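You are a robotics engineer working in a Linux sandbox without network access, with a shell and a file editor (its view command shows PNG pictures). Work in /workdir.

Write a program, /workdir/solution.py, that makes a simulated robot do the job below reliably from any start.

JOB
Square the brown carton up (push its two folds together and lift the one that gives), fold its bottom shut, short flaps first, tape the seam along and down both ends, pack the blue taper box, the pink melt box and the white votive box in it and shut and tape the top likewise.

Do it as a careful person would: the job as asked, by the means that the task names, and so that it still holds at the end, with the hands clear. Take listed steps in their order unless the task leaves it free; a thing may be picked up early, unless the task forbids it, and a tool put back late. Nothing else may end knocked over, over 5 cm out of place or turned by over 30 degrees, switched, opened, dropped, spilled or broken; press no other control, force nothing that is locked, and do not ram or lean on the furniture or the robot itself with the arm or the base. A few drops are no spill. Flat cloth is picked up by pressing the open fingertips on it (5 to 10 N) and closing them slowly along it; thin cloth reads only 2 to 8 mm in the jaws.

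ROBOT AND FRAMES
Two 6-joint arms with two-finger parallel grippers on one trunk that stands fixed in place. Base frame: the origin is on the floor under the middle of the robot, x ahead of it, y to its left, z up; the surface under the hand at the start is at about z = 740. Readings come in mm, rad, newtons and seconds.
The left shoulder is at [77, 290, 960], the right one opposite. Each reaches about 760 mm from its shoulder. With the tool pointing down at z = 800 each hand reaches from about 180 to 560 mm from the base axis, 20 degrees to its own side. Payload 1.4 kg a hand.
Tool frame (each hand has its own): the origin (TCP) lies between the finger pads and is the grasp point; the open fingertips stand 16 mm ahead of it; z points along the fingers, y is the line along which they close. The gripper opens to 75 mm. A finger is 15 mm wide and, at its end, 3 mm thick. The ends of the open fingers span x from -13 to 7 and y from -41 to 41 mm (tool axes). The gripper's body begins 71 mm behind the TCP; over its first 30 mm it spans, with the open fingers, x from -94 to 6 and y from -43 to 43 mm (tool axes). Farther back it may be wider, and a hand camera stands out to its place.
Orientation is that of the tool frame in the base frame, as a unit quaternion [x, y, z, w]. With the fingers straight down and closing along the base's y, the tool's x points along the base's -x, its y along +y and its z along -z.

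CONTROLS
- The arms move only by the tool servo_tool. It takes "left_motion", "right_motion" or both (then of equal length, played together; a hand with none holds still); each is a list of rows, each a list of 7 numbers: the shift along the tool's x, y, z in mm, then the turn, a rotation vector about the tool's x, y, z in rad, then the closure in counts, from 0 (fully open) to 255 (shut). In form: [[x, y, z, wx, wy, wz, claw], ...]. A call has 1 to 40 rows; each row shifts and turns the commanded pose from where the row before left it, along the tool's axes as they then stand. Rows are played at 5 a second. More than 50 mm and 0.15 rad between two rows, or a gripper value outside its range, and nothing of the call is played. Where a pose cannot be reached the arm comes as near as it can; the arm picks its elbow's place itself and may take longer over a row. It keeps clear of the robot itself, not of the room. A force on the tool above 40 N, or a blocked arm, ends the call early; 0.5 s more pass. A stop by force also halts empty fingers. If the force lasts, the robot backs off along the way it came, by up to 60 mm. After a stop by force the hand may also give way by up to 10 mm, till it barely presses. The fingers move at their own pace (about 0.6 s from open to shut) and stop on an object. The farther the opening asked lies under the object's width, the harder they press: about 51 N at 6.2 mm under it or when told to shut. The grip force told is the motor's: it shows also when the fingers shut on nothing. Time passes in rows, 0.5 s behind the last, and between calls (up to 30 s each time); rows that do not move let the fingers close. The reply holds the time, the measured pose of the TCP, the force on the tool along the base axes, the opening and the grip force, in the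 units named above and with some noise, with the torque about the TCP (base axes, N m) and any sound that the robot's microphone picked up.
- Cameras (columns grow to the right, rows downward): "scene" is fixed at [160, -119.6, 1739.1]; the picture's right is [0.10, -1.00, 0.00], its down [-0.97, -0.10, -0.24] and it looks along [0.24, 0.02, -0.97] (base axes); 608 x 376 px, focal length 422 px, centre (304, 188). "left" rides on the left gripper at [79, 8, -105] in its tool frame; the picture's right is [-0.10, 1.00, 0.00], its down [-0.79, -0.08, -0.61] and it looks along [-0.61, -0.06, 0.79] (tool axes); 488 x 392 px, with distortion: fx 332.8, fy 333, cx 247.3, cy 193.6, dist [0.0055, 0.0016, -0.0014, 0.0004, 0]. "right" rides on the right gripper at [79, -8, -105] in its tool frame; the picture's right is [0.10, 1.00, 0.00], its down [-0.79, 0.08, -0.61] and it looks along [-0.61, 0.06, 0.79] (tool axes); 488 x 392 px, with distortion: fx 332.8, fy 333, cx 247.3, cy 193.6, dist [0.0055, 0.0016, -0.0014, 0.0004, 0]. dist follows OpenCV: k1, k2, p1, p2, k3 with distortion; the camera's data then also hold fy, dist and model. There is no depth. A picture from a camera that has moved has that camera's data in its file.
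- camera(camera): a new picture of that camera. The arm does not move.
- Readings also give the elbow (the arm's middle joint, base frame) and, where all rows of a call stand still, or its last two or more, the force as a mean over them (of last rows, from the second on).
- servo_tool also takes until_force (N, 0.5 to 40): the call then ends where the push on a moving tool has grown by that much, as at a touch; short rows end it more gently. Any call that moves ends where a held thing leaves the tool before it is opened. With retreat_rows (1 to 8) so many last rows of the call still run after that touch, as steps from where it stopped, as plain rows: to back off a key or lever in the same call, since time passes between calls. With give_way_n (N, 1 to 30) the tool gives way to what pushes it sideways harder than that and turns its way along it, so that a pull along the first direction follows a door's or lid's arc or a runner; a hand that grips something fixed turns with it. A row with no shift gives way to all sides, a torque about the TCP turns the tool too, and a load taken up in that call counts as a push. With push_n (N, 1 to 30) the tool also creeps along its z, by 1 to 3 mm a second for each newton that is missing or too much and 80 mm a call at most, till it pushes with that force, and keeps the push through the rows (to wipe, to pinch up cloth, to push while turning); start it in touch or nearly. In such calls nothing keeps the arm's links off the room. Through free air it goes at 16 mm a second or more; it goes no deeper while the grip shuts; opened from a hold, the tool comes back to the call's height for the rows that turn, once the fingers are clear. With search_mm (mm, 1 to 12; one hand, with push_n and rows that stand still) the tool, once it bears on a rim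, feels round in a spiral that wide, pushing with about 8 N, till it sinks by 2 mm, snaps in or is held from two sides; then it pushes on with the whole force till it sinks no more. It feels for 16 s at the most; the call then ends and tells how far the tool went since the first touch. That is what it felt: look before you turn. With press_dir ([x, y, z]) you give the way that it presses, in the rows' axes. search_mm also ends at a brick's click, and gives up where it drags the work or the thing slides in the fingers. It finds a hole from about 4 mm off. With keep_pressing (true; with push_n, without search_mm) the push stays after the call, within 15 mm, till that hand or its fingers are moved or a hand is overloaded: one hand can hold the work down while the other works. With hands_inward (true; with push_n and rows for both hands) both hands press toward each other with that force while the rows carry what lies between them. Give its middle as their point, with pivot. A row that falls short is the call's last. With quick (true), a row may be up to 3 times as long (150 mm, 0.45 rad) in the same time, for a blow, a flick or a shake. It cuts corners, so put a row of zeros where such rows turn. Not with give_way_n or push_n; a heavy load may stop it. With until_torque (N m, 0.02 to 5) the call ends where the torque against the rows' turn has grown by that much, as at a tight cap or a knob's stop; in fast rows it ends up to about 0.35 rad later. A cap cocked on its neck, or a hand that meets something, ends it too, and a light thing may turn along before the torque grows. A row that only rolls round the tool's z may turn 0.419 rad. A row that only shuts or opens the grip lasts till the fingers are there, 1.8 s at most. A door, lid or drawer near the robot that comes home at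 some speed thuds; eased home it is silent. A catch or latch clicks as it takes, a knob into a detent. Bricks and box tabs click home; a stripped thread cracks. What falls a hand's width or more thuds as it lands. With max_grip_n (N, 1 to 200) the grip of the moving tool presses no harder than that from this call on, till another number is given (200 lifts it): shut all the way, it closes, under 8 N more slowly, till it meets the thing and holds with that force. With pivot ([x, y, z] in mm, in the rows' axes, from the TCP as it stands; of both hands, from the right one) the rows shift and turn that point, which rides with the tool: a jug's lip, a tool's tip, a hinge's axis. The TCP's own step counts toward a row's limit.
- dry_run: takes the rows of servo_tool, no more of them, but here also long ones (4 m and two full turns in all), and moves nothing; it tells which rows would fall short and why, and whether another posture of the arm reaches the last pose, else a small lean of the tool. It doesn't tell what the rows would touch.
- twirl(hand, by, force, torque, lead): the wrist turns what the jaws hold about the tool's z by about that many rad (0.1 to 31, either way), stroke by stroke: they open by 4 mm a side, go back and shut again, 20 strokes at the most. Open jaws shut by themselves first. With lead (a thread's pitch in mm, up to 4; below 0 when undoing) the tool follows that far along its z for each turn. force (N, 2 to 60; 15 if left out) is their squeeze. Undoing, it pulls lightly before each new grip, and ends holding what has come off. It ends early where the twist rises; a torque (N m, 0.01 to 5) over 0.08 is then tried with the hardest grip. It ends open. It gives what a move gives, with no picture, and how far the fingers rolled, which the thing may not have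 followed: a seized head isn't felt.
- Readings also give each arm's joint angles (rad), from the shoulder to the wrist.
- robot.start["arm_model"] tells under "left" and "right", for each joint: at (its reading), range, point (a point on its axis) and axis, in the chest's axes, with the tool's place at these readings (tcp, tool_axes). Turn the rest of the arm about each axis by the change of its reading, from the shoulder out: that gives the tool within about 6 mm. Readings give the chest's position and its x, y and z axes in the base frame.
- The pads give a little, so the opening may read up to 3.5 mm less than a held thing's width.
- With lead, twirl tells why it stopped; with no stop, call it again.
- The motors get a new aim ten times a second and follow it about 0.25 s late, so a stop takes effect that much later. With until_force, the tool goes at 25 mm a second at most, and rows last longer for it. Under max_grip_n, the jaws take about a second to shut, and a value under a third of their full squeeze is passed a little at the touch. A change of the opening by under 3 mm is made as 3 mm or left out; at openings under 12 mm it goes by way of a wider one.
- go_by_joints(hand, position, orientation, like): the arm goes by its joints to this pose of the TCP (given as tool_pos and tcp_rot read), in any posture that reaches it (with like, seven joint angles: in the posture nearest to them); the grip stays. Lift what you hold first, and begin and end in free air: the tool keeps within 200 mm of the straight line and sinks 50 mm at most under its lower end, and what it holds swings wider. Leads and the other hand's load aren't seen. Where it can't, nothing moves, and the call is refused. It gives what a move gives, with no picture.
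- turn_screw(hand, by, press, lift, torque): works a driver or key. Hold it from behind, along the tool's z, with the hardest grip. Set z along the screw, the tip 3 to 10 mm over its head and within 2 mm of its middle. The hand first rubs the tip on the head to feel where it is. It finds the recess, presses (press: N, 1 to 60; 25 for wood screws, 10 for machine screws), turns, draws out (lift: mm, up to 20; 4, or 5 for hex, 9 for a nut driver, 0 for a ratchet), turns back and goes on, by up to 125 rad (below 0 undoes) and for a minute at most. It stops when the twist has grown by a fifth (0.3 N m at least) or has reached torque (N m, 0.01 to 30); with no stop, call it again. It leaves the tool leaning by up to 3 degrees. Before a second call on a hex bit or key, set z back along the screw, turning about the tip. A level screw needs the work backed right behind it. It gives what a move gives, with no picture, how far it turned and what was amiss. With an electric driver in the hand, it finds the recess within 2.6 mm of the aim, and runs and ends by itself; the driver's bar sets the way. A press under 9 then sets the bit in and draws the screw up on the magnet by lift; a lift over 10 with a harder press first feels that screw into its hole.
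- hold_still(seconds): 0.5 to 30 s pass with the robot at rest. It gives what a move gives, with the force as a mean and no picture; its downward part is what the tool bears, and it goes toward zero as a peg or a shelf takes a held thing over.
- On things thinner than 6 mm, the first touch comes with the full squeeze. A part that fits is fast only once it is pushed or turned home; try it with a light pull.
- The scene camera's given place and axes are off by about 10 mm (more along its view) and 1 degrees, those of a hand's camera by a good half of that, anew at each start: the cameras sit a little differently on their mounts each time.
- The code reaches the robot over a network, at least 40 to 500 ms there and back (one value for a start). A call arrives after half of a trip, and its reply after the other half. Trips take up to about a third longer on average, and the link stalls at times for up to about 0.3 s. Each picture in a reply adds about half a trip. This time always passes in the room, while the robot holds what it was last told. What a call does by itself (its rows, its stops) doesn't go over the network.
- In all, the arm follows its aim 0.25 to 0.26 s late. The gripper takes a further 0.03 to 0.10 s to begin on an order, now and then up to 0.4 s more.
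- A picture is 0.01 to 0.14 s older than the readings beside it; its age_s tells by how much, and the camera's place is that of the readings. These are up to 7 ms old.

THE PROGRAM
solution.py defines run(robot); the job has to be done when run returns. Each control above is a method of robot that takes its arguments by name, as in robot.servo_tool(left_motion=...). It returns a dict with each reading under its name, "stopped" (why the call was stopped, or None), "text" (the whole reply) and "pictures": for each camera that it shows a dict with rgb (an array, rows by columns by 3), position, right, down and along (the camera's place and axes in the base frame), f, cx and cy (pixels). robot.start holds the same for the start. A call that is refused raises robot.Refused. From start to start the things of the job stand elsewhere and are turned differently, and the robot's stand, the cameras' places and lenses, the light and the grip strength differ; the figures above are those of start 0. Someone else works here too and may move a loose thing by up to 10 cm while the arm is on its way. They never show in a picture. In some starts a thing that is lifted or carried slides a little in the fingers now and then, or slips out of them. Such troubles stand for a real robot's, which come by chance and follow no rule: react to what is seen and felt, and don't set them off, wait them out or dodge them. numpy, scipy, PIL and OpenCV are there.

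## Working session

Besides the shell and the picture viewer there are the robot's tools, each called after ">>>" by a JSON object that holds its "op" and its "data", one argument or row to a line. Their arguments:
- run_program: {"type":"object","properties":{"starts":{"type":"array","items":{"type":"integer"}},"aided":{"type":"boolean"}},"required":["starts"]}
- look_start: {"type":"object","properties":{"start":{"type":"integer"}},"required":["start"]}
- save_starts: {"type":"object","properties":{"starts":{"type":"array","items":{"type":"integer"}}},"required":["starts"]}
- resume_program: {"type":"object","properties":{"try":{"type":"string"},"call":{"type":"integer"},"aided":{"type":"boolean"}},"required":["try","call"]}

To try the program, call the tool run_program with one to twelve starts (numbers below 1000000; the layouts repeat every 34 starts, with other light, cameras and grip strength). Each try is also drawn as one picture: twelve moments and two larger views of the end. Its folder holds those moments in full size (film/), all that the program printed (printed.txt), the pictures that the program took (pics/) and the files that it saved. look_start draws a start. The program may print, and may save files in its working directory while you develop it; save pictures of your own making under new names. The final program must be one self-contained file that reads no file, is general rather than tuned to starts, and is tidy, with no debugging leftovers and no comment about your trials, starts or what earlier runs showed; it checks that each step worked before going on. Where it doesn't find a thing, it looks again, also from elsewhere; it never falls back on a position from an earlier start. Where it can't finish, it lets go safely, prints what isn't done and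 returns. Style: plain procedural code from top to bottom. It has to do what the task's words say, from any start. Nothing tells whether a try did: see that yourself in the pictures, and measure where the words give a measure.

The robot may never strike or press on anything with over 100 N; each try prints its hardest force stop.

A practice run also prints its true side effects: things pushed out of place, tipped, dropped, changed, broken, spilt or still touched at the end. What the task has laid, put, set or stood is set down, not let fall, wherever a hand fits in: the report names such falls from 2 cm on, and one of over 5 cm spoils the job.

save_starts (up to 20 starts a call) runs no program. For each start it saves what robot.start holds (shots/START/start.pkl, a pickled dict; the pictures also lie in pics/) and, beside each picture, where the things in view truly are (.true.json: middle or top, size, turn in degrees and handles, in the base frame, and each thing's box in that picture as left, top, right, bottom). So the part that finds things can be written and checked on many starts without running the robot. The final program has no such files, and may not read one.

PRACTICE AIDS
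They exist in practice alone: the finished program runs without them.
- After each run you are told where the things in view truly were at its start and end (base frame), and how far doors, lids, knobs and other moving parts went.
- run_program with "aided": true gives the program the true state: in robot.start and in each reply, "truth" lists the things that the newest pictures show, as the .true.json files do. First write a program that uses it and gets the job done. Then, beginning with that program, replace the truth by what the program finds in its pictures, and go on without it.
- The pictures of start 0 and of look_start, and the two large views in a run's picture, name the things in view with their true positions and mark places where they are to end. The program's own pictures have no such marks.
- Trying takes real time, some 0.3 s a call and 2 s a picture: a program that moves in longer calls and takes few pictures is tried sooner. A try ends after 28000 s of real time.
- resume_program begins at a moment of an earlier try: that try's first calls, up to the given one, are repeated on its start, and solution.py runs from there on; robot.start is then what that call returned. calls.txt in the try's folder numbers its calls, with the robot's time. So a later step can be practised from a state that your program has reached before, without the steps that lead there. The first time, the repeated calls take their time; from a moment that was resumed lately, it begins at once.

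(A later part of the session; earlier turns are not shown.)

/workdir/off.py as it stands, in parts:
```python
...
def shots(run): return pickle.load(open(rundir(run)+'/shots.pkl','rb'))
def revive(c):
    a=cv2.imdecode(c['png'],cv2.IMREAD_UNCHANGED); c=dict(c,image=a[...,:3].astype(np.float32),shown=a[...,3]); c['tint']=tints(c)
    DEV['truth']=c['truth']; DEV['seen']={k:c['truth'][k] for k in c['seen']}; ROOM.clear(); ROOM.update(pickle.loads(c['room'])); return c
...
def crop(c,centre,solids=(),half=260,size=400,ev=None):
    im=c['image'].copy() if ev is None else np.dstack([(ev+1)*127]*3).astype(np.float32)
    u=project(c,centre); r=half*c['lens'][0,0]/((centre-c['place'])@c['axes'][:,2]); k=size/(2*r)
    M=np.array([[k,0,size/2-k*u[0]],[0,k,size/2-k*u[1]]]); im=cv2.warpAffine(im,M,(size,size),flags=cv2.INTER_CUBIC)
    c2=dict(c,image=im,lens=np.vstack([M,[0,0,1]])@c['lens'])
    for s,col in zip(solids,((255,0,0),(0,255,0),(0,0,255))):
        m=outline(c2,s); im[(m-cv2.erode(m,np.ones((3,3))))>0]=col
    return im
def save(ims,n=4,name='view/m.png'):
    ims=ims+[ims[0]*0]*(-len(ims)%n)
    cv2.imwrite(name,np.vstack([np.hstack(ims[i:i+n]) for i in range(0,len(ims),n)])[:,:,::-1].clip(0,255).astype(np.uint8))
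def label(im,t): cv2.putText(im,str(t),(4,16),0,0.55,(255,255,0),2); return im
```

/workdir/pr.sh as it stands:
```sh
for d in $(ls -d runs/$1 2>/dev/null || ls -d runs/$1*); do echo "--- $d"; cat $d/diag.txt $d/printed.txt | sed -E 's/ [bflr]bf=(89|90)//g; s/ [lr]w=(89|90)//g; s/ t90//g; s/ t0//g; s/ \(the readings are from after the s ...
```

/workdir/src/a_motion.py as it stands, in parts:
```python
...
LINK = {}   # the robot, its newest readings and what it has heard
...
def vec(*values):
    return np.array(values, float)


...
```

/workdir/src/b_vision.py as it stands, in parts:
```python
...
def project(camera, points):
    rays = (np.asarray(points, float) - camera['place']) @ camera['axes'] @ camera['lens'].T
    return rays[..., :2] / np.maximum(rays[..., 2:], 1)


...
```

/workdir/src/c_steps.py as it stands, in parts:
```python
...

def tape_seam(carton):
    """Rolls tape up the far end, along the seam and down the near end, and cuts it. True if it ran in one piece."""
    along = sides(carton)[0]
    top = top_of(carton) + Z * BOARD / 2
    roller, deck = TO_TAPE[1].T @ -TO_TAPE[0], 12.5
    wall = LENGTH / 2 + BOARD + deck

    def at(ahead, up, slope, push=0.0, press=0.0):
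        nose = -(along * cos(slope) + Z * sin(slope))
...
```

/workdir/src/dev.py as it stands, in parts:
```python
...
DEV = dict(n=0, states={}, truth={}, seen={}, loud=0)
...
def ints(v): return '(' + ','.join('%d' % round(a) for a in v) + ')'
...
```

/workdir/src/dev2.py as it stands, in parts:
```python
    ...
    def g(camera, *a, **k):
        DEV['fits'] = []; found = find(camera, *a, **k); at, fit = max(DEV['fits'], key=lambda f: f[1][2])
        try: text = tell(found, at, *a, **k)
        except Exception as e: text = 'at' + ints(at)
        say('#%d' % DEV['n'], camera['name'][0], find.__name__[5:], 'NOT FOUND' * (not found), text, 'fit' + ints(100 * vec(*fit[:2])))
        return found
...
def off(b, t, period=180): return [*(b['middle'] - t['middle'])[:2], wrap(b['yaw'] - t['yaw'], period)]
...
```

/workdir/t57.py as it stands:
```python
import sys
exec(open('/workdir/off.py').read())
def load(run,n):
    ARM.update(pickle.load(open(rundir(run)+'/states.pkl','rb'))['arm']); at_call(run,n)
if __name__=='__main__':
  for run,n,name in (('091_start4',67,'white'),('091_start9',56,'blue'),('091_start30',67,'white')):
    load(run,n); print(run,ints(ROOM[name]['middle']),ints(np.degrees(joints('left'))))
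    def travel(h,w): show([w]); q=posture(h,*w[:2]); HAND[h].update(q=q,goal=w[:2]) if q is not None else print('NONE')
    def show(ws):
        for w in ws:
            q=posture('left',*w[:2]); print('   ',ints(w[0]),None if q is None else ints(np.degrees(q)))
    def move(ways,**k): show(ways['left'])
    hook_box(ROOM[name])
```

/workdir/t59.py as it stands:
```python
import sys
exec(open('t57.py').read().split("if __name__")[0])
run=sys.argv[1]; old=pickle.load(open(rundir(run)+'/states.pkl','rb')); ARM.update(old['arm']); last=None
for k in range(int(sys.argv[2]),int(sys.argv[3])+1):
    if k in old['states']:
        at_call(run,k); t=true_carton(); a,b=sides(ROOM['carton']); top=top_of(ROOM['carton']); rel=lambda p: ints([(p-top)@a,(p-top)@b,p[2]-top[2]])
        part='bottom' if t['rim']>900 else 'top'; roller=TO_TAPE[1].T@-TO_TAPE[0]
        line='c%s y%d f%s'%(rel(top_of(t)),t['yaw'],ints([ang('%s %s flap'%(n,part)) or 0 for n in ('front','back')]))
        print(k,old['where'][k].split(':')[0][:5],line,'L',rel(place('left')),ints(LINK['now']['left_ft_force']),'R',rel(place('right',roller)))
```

View /workdir/view/m.png

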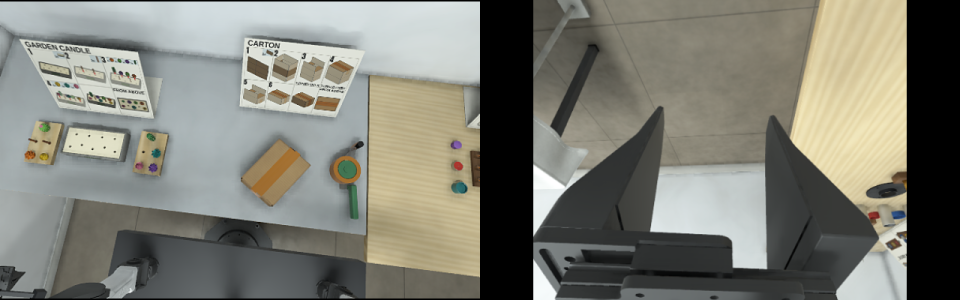

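```bash
cd /workdir; for s in 1 5 22 23 26; do echo -n "$s: "; G='tape_seam.*heard' sh pr.sh 091_start$s | tail -n +2 | sed -E 's/ *#[0-9]+ tape_seam:1[34]([0-9]+) heard://; s/rip/r/g; s/snap/S/g; s/, //g' | tr -d '\n'; G='tape_seam.*heard' sh pr.sh 091_start$s | tail -3 | sed -E 's/ +/ /g; s/tape_seam//; s/heard://' | paste -sd' '; done; G='forearm|contents' sh pr.sh 090_start33; python - <<'E'
exec(open('/workdir/off.py').read())
ims=[]
for s in (1,5,22,23,26):
    for c in shots('091_start%d'%s):
        if 'peek' in c['by']:
            c=revive(c); ims.append(label(cv2.resize(c['image'][:260,70:420],(290,215)),'%d %s'%(s,c['name'])))
print(len(ims)); save(ims,5)
E
```

```text
1:  r r r r r r r rr rr r r r r r S #394 :1390  rip  #395 :1391  rip  #396 :1391  snap
5:  r r r r r r r rr rr r r r r S #282 :1390  rip  #283 :1391  rip  #286 :1392  snap
22:  r r r r r r rr r r r r r r r S #322 :1390  rip  #323 :1391  rip  #326 :1392  snap
23:  r r r r r r r r r rr r r r r r r S #311 :1390  rip  #312 :1391  rip  #313 :1391  snap
26:  r r r r r r r rr r r r r r r r S #374 :1390  rip  #375 :1391  rip  #376 :1391  snap
--- runs/090_start33
   #399 grip:366 the left forearm leant on something, up to 5 N
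   #400 lower_box:1253 the left forearm leant on something, up to 4 N
    contents [('b', '(-5,-8,747,774,1,0)'), ('p', '(237,338,740,774,42,0)'), ('w', '(128,247,740,780,42,0)')] (411,-24) 49
    contents [('b', '(-5,-8,747,774,1,0)'), ('p', '(-37,-5,773,808,89,0)'), ('w', '(128,247,740,780,42,0)')] (411,-24) 49
    contents [('b', '(-5,-8,747,774,1,0)'), ('p', '(-44,-9,773,808,-83,0)'), ('w', '(12,1,773,814,-89,0)')] (411,-24) 49
5
```

View /workdir/view/m.png

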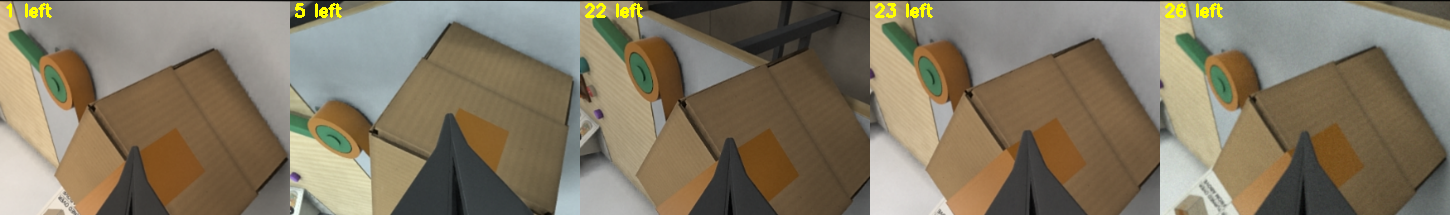

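```bash
cd /workdir; python - <<'E'
exec(open('/workdir/off.py').read())
best=[]
for s,(dx,dy) in {1:(0,-50),5:(50,100),23:(0,50),26:(50,0),30:(50,-50),2:(100,-50),11:(100,-100)}.items():
    P=vec(680+dx,-290+dy,850)
    for c in shots('091_start%d'%s):
        if c['name']!='scene':
            u=project(c,P); d=(P-c['place'])@c['axes'][:,2]
            if d>100 and 90<u[0]<400 and 70<u[1]<230: best.append((d,s,c,P))
best.sort(key=lambda b:b[0]); print([(int(b[0]),b[1],b[2]['n']) for b in best[:6]])
save([crop(revive(b[2]),b[3],(),190,560) for b in best[:2]],2)
E
python t59.py 093_start5 576 587 | cut -d' ' -f1,3,4,9-; python - <<'E'
exec(open('/workdir/t57.py').read().split("if __name__")[0])
for run,ks in (('093_start5',range(579,587)),('091_start5',range(279,287))):
  for k in ks:
    load(run,k); g=DEV['truth']['green tape gun']; print(k,ints(g['centre']),g.get('foot_top_z'),int(g['tilt']),ints(LINK['now']['right_ft_force']),end=' | ')
  print()
E
```

```text
[(457, 23, 30), (468, 23, 34), (481, 23, 19), (526, 2, 19), (590, 2, 13)]
576 c(-4,-1,0) y143 R (98,-1,4)
577 c(-4,-1,0) y143 R (91,3,9)
578 c(-4,-1,0) y143 R (130,3,-23)
579 c(-4,-1,0) y143 R (113,3,-21)
580 c(-4,-1,0) y143 R (113,2,-20)
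581 c(-4,-1,0) y143 R (111,-2,-22)
582 c(-4,-1,0) y143 R (113,-1,-40)
583 c(-4,-1,0) y143 R (114,1,-64)
584 c(-4,-1,0) y143 R (114,-5,-59)
585 c(-4,-1,0) y143 R (134,4,-64)
586 c(-4,-1,0) y143 R (134,1,41)
587 c(-4,-1,0) y143 R (160,0,144)
579 (272,31,946) [812.0, 1080.0] 89 (-2,6,-6) | 580 (273,29,948) [813.0, 1084.0] 90 (-4,7,-5) | 581 (276,30,948) [811.0, 1085.0] 90 (-6,8,-5) | 582 (275,31,930) [794.0, 1066.0] 90 (-3,3,0) | 583 (274,30,907) [771.0, 1043.0] 90 (-3,2,0) | 584 (301,12,929) [773.0, 1084.0] 91 (-3,7,-6) | 585 (288,15,924) [767.0, 1082.0] 89 (2,0,-8) | 586 (287,20,1029) [872.0, 1186.0] 89 (1,1,-7) | 
279 (244,3,1020) [886.0, 1153.0] 89 (-4,5,-3) | 280 (247,2,1021) [886.0, 1157.0] 90 (-6,5,-4) | 281 (250,2,1021) [884.0, 1158.0] 91 (-7,7,-2) | 282 (248,1,1005) [868.0, 1141.0] 91 (-3,2,-1) | 283 (248,1,982) [846.0, 1118.0] 91 (-5,3,-1) | 284 (274,-15,1000) [845.0, 1154.0] 90 (-2,3,-8) | 285 (263,-14,1001) [844.0, 1157.0] 90 (1,-4,-7) | 286 (259,-10,1105) [948.0, 1262.0] 90 (1,-3,-8) | 
```

View /workdir/view/m.png

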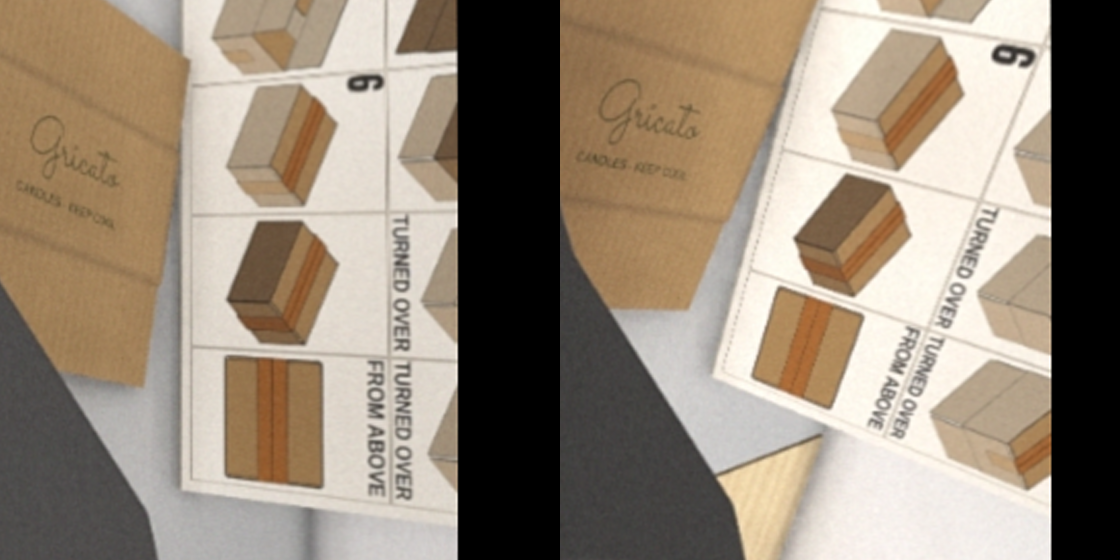

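```bash
cd /workdir && wc -l src/*.py && cat mk.sh && cat body.py
```

```text
  483 src/a_motion.py
  224 src/b_vision.py
  110 src/b_vision2.py
   78 src/b_vision3.py
  514 src/c_steps.py
  290 src/d_job.py
  108 src/dev.py
   89 src/dev2.py
 1896 total
cat src/a_motion.py src/b_*.py src/c_steps.py src/d_*.py src/dev.py src/dev2.py body.py > solution.py && if [ -n "$1" ]; then python mock.py "$@" | grep -E 'MOCK|Trouble|Error|CHECK|!!|GAVE' | cut -c1-${W:-260} | tail -${T:-24}; fi
def after(index):
    name = job()[index][0]
    if name.startswith('pack'): contents()
    if name.startswith('tape') and not MOCK:
        with suppress(Trouble):
            c = seek_standing(); a, b = sides(c); top = top_of(c)
            peek('left', top + a * 108 - Z * 25, a + Z * 0.7, 230); park('left')
            peek('right', top - a * 108 - Z * 25, -a + Z * 0.7, 230); park('right')
def body(robot):
    DEV['gun'] = 0; DEV['boxes'] = 0
    stages(robot, after=after)
```

```bash
cd /workdir && cat src/dev2.py && cat src/dev.py
```

```text
def whole(h,q,gap=None):
    P,r=balls(h,q,gap); pts=forward(h,q)[2]
    return np.vstack([P,[pts[1]+(pts[2]-pts[1])*t for t in (0,0.33,0.66,1)]]),np.r_[r,[50]*4]
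def apart(A,B): return (np.linalg.norm(A[0][:,None]-B[0][None],axis=2)-A[1][:,None]-B[1][None]).min()
def margin(h,q):
    rng=ARM[h]['range']; return np.degrees(np.minimum(q-rng[:,0]-[0,0,0.35,0,0,0],rng[:,1]-q)).min()
def shelf(h,q):
    P,r=balls(h,q); out=np.column_stack([P[:,0]-160,P[:,2]-870])
    return (np.linalg.norm(np.maximum(out,0),axis=1)+np.minimum(out.max(axis=1),0)-r).min()
def peek(hand, target, frm, dist=260):
    """camera of hand looks at target from direction frm"""
    cam = vec(79, 8 if hand == 'left' else -8, -105); look = unit(vec(-0.61, 0, 0.79)); best = None
    for roll in range(0, 360, 30):
        z = -unit(frm); C = frame(z, np.cross(z, Z) + 1e-3 * X) @ about(Z, roll); R = C @ frame(look, X).T
        p = target + unit(frm) * dist - R @ cam; q = posture(hand, p, R)
        if q is not None and clearance(hand, q) > 15 and (best is None or margin(hand, q) > best[0]): best = margin(hand, q), p, R
    if best is None: return say('no peek')
    travel(hand, best[1:]); shoot(hand)
def contents():
    c = true_carton(); a, b = sides(c)
    say('    contents', [(k[0], ints(((vec(*t['centre']) - c['middle']) @ a, (vec(*t['centre']) - c['middle']) @ b, t['foot_top_z'][0], t['foot_top_z'][1], wrap(t['yaw'] - c['yaw'], 180), t['tilt']))) for k, t in DEV['seen'].items() if k.endswith(' box')], ints(c['middle'][:2]), '%d' % c['yaw'])
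_shoot = shoot
def shoot(name):
    c = _shoot(name); keep()
    DEV.setdefault('shots', []).append(dict({k: v for k, v in c.items() if k not in ('image', 'tint', 'shown')}, n=DEV['n'], png=cv2.imencode('.png', np.dstack([np.uint8(c['image']), c['shown']]))[1], truth=dict(DEV['truth']), seen=list(DEV['seen']), room=pickle.dumps(ROOM), by=[f.name for f in traceback.extract_stack()][-4:-1]))
    return c
_locate = locate
def locate(*a, **k):
    at, fit = _locate(*a, **k); DEV.setdefault('fits', []).append((at, fit)); return at, fit
def watched(find, tell):
    def g(camera, *a, **k):
        DEV['fits'] = []; found = find(camera, *a, **k); at, fit = max(DEV['fits'], key=lambda f: f[1][2])
        try: text = tell(found, at, *a, **k)
        except Exception as e: text = 'at' + ints(at)
        say('#%d' % DEV['n'], camera['name'][0], find.__name__[5:], 'NOT FOUND' * (not found), text, 'fit' + ints(100 * vec(*fit[:2])))
        return found
    return g
def off(b, t, period=180): return [*(b['middle'] - t['middle'])[:2], wrap(b['yaw'] - t['yaw'], period)]
def tell_box(b, at, name, *a, **k):
    t = true_box(name); return '%s %s err%s' % (name, ints([*t['middle'][:2], t['yaw']]), ints(off(b, t)))
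def tell_flat(b, at, *a, **k):
    t = true_flat(); return '%s err%s' % (ints([*t['middle'][:2], t['yaw'], t['open']]), ints([*off(b, t, 360), b['open'] - t['open']]))
def tell_gun(b, at, *a, **k):
    t = true_gun(); return '%s err%s' % (ints([*t['middle'][:2], t['yaw']]), ints(off(b, t, 360)))
def tell_standing(b, at, *a, **k):
    t = true_carton(); up = b['rim'] < 900
    return 'tape%d ' % (b['tape'] * 100) * (b['tape'] > 0.1) + '%s err%s true%s' % (ints([*t['middle'][:2], t['yaw'], t['shear'], t['rim']]), ints([*off(b, t), b['shear'] - t['shear']]), ints([ang('%s %s flap' % (k, 'top' if up else 'bottom')) or 0 for k in ('left', 'right', 'front', 'back')]))
find_box, find_flat, find_lying, find_gun, find_standing = watched(find_box, tell_box), watched(find_flat, tell_flat), watched(find_lying, tell_flat), watched(find_gun, tell_gun), watched(find_standing, tell_standing)

if MOCK:
    say = print
    def leads(hand, q, push): return np.zeros(6), np.full(6, 1e-4)
    _plan=plan
    def plan(ways,*a):
        st=_plan(ways,*a); n=len(next(iter(st.values()))); worst=[1e3,1e3,1e3]
        for i in range(1,n):
            q={h:(st[h][i]['q'] if h in st else HAND[h]['q']) for h in HANDS}
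            worst=np.minimum(worst,[apart(whole('left',q['left']),whole('right',q['right'])),min(shelf(h,q[h]) for h in st),min(margin(h,q[h]) for h in st)])
        miss=max(norm(forward(h,s['q'])[0]-s['goal'][0]) for h in st for s in st[h])
        if worst[0]<25 or worst[1]<10 or worst[2]<3 or miss>2: print('CHECK #%d'%DEV['n'],'apart %d shelf %d margin %d'%tuple(worst),'miss %d'%miss,where())
        return st
    _nearest = nearest
    def nearest(hand, point, R, *a, **k):
        got = _nearest(hand, point, R, *a, **k); d = math.degrees(norm(rotvec(got @ R.T))); w = where(('nearest', 'where', 'at', 'hold', 'touch', '<listcomp>', '<dictcomp>', 'nip', 'on_box')).split(':')[0]
        if w in os.environ.get('DEVS', '').split(): print('MOCK', w, ints(point), ints(np.degrees(rotvec(R.T @ got))))
        DEV.setdefault('dev', {})[w] = max(DEV.get('dev', {}).get(w, 0), round(d)); return got
    def shoot(name): return None
    def get_bearings(): park()
    def find_flat(camera): return dict(true_flat(), open=2) if 'brown carton' in DEV['truth'] else dict(middle=vec(400 + DX, -200 + DY, TABLE), yaw=-100, open=2)
    def find_lying(camera, flat): return dict(flat)
    def find_box(camera, name, *a): return dict(ROOM.get(name) or true_box(name))
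    DX, DY = float(os.environ['DX']), float(os.environ['DY'])
    def find_gun(camera, *a): return dict(ROOM.get('gun') or dict(middle=vec(443 + DX, -480 + DY, TABLE), yaw=6))
    def find_standing(camera, carton): return dict(carton, tape=float(carton['bends'][0] == 90))
    def measure_table(*a):
        return 200 + DX, 259 + DY
    _check = check
    def check(good, complaint): _check(good or 'reach' not in complaint, complaint)
    _grip = grip
    def grip(hand, gap, force=200):
        _grip(hand, gap, force); return 48 if hand == 'left' else 21.5
    def opening(hand): return 30
    _hook = hook_box
    def hook_box(box):
        _hook(box); ROOM[box['name']] = dict(box, middle=box['middle'] + unit(level(shoulder('left')) - box['middle']) * 90)
    _square = square_up
    def square_up(flat): _square(flat); ROOM['flat'] = dict(flat, open=80)
    _stages = stages
    def stages(*a, **k): _stages(*a, **k); print('MOCK deviations', DEV.get('dev'))


# ======== dev harness
import pickle, glob, os, json, time, sys, traceback
np.set_printoptions(precision=1, suppress=True, linewidth=170)
DEV = dict(n=0, states={}, truth={}, seen={}, loud=0)
MOCK = os.environ.get('MOCK')
def say(*a, **k): print(*a, **k, file=DEV.setdefault('file', None) or DEV.update(file=open('diag.txt', 'w', 1)) or DEV['file'])
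def ints(v): return '(' + ','.join('%d' % round(a) for a in v) + ')'
def where(skip=('play', 'move', 'press_on', 'travel', 'plan', 'where', 'call', 'servo', 'check', 'nearest', 'g', 'at', 'roll', 'fly')):
    f = [f for f in traceback.extract_stack() if f.name not in skip][-1]; return '%s:%d' % (f.name, f.lineno)
def notes(r):
    return ' | '.join(l for l in r['text'].split('\n') if l and not l.startswith(('stops so far', 'left_', 'right_', 'time_s', 'chest', 'left joints', 'right joints', 'truth')))
def _truth(r):
    if isinstance(r.get('truth'), list):
        DEV['seen'] = {t['name']: t for t in r['truth']}; DEV['truth'].update(DEV['seen'])
def keep():
    DEV['states'][DEV['n']] = pickle.dumps((HAND, ROOM, {k: v for k, v in LINK['now'].items() if k not in ('pictures', 'arm_model')}, DEV['truth']))
def dump():
    keep(); pickle.dump(dict(states=DEV['states'], arm=ARM, log=DEV.get('log'), where=DEV.get('where')), open('states.pkl', 'wb')); pickle.dump(DEV.get('shots', []), open('shots.pkl', 'wb')); json.dump(DEV.get('marks', []), open('marks.json', 'w'))
_call = call
def call(control, **kw):
    r = _call(control, **kw); DEV['n'] += 1; _truth(r); DEV.setdefault('where', {})[DEV['n']] = where()
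    if control != 'camera' and notes(r): say('   #%d' % DEV['n'], where(), notes(r)[:200])
    return r
_play = play
def play(ways, *a, **kw):
    try: _play(ways, *a, **kw)
    finally: keep()
    if kw.get('free'): DEV.setdefault('log', []).append((DEV['n'], where(), {h: (place(h) - ways[h][-1][0] - ways[h][-1][1] @ TIP, HAND[h]['load'] is None) for h in ways}))
    if DEV['loud']:
        out = '#%d' % DEV['n']
        for h in ways:
            q, Q = pose(h); p, R = ways[h][-1][:2]
            out += ' %s %s e%s r%s F%s w%.0f' % (h[0].upper(), ints(p + R @ TIP), ints(q + Q @ TIP - p - R @ TIP), ints(np.degrees(rotvec(Q @ R.T))), ints(LINK['now'][h + '_ft_force']), opening(h))
        say(out, end=''); state()
def state(tag=''):
    out = ' ' + (tag and '#%d %ds %s' % (DEV['n'], LINK['now']['time_s'], tag))
    for k, t in sorted(DEV['seen'].items()):
        if k == 'brown carton': out += ' root%s y%d t%d' % (ints(t['centre']), t['yaw'], t['tilt'])
        elif k.startswith('brown carton') and 'now' in t and abs(t['now']) > 2.5 and 'back wall' not in k: out += ' %s=%d' % (''.join(w[0] for w in k.split()[2:]), t['now'])
        elif 'gun' in k and DEV.get('gun') or ' box' in k and DEV.get('boxes'): out += ' %s%s y%d t%d' % (k[0].upper(), ints(t['centre']), t['yaw'], t['tilt'])
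    say(out); keep()
def sig(r): return [round(r['time_s'], 1)] + [round(v) for v in [*r['left_tool_pos'], *r['right_tool_pos']]]
def mark(index, name):
    call('hold_still', seconds=0.5); DEV.setdefault('marks', []).append((index, DEV['n'], sig(LINK['now']))); state('== %d %s' % (index, name))
def resume(robot):
    if robot.start.get('time_s', 0) > 0:
        me = np.array(sig(robot.start)); best = None
        for f in sorted(glob.glob('/workdir/runs/*/marks.json'))[-400:]:
            for index, n, s in json.load(open(f)):
                d = np.abs(me - s) @ ([5] + [1] * 6)
                if best is None or d < best[0]: best = d, f.split('/')[-2], index, n
        print('resumed', best); begin(robot, best[1], best[3]); return best[2]
    begin(robot); return 0
def stages(robot, first=None, last=99, skip=(), after=None, most=99):
    at = resume(robot); at = at if first is None else first; done = True; troubles = []
    for index, (name, tries, step) in enumerate(job()):
        if index < at or index in skip: continue
        if index > last: break
        if index > at or not index: mark(index, name)
        def logged():
            try: step()
            except (Trouble, robot.Refused) as e:
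                tb = [f for f in traceback.extract_tb(e.__traceback__) if f.name not in ('logged', 'play', 'move', 'press_on', 'servo', 'check', 'plan', 'advance', 'g')]
                say('!! #%d %s: %s' % (DEV['n'], name, str(e)[:70]), ' '.join('%s:%d' % (f.name, f.lineno) for f in tb[-3:])); state(); troubles.append(index); raise
        trouble = attempt(logged, min(tries, most)); dump()
        if trouble:
            mark(index, 'GAVE UP'); print('GAVE UP at', index, name, trouble, troubles); return
        if after: after(index)
    else: index += 1
    mark(index, 'end'); print('got to', index, 'troubles in', troubles)
def begin(robot, run=None, n=0):
    LINK.update(robot=robot, now=robot.start, heard=''); DEV['n'] = n
    if run:
        old = pickle.load(open(glob.glob('/workdir/runs/%s*' % run)[0] + '/states.pkl', 'rb'))
        ARM.update(old['arm']); DEV['states'] = {k: v for k, v in old['states'].items() if k <= n}
        if n not in DEV['states']: print('WARNING: state of call', max(DEV['states']))
        hand, room, now, DEV['truth'] = pickle.loads(DEV['states'][max(DEV['states'])]); HAND.update(hand); ROOM.update(room)
        if 'left_tool_pos' not in robot.start: LINK['now'] = now
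    else: load_arms(robot.start)
    _truth(robot.start)
def run(robot):
    try: body(robot)
    except Exception: print(" <- ".join("%s:%d" % (f.name, f.lineno) for f in traceback.extract_tb(sys.exc_info()[2])[::-1]), repr(sys.exc_info()[1]))
    dump()
def snap(*names):
    for n in names: call('camera', camera=n)
    keep()
def ang(n): return DEV['truth'].get('brown carton ' + n, {}).get('now')
def true_shear(): return ang('left wall') if 'brown carton left wall' in DEV['seen'] else ang('right wall') if 'brown carton right wall' in DEV['seen'] else 180 - (ang('back wall') or 178)
def true_carton():
    t = DEV['truth']['brown carton']; e = heading(t['yaw']); phi = true_shear(); r = vec(*t['centre'])
    up = r[2] < 830
    d = about(Z, -phi if up else phi) @ e; k = np.cross(Z, e) * (-1 if up else 1)
    c = r + d * 75 + k * 1.75
    yaw = 135 + wrap(t['yaw'] - 135, 180)
    return dict(middle=level(c), yaw=yaw, shear=wrap(bearing(d) - yaw - 90, 180), rim=r[2] + 50.5)
def true_gun():
    t = DEV['truth']['green tape gun']
    return dict(middle=level(vec(*t['centre']) + about(Z, t['yaw']) @ vec(32, 10, 0)), yaw=t['yaw'])
def true_flat():
    t = DEV['truth']['brown carton']
    return dict(middle=level(vec(*t['centre']) + heading(t['yaw']) * 75), yaw=t['yaw'], open=true_shear())
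def true_box(name):
    t = [v for k, v in DEV['truth'].items() if k.startswith(name) and k.endswith('box')][0]
    c = level(t['centre']); az = bearing(c - shoulder('left'))
    return dict(name=name, middle=c, yaw=az + 180 + wrap(t['yaw'] - az, 180))
```

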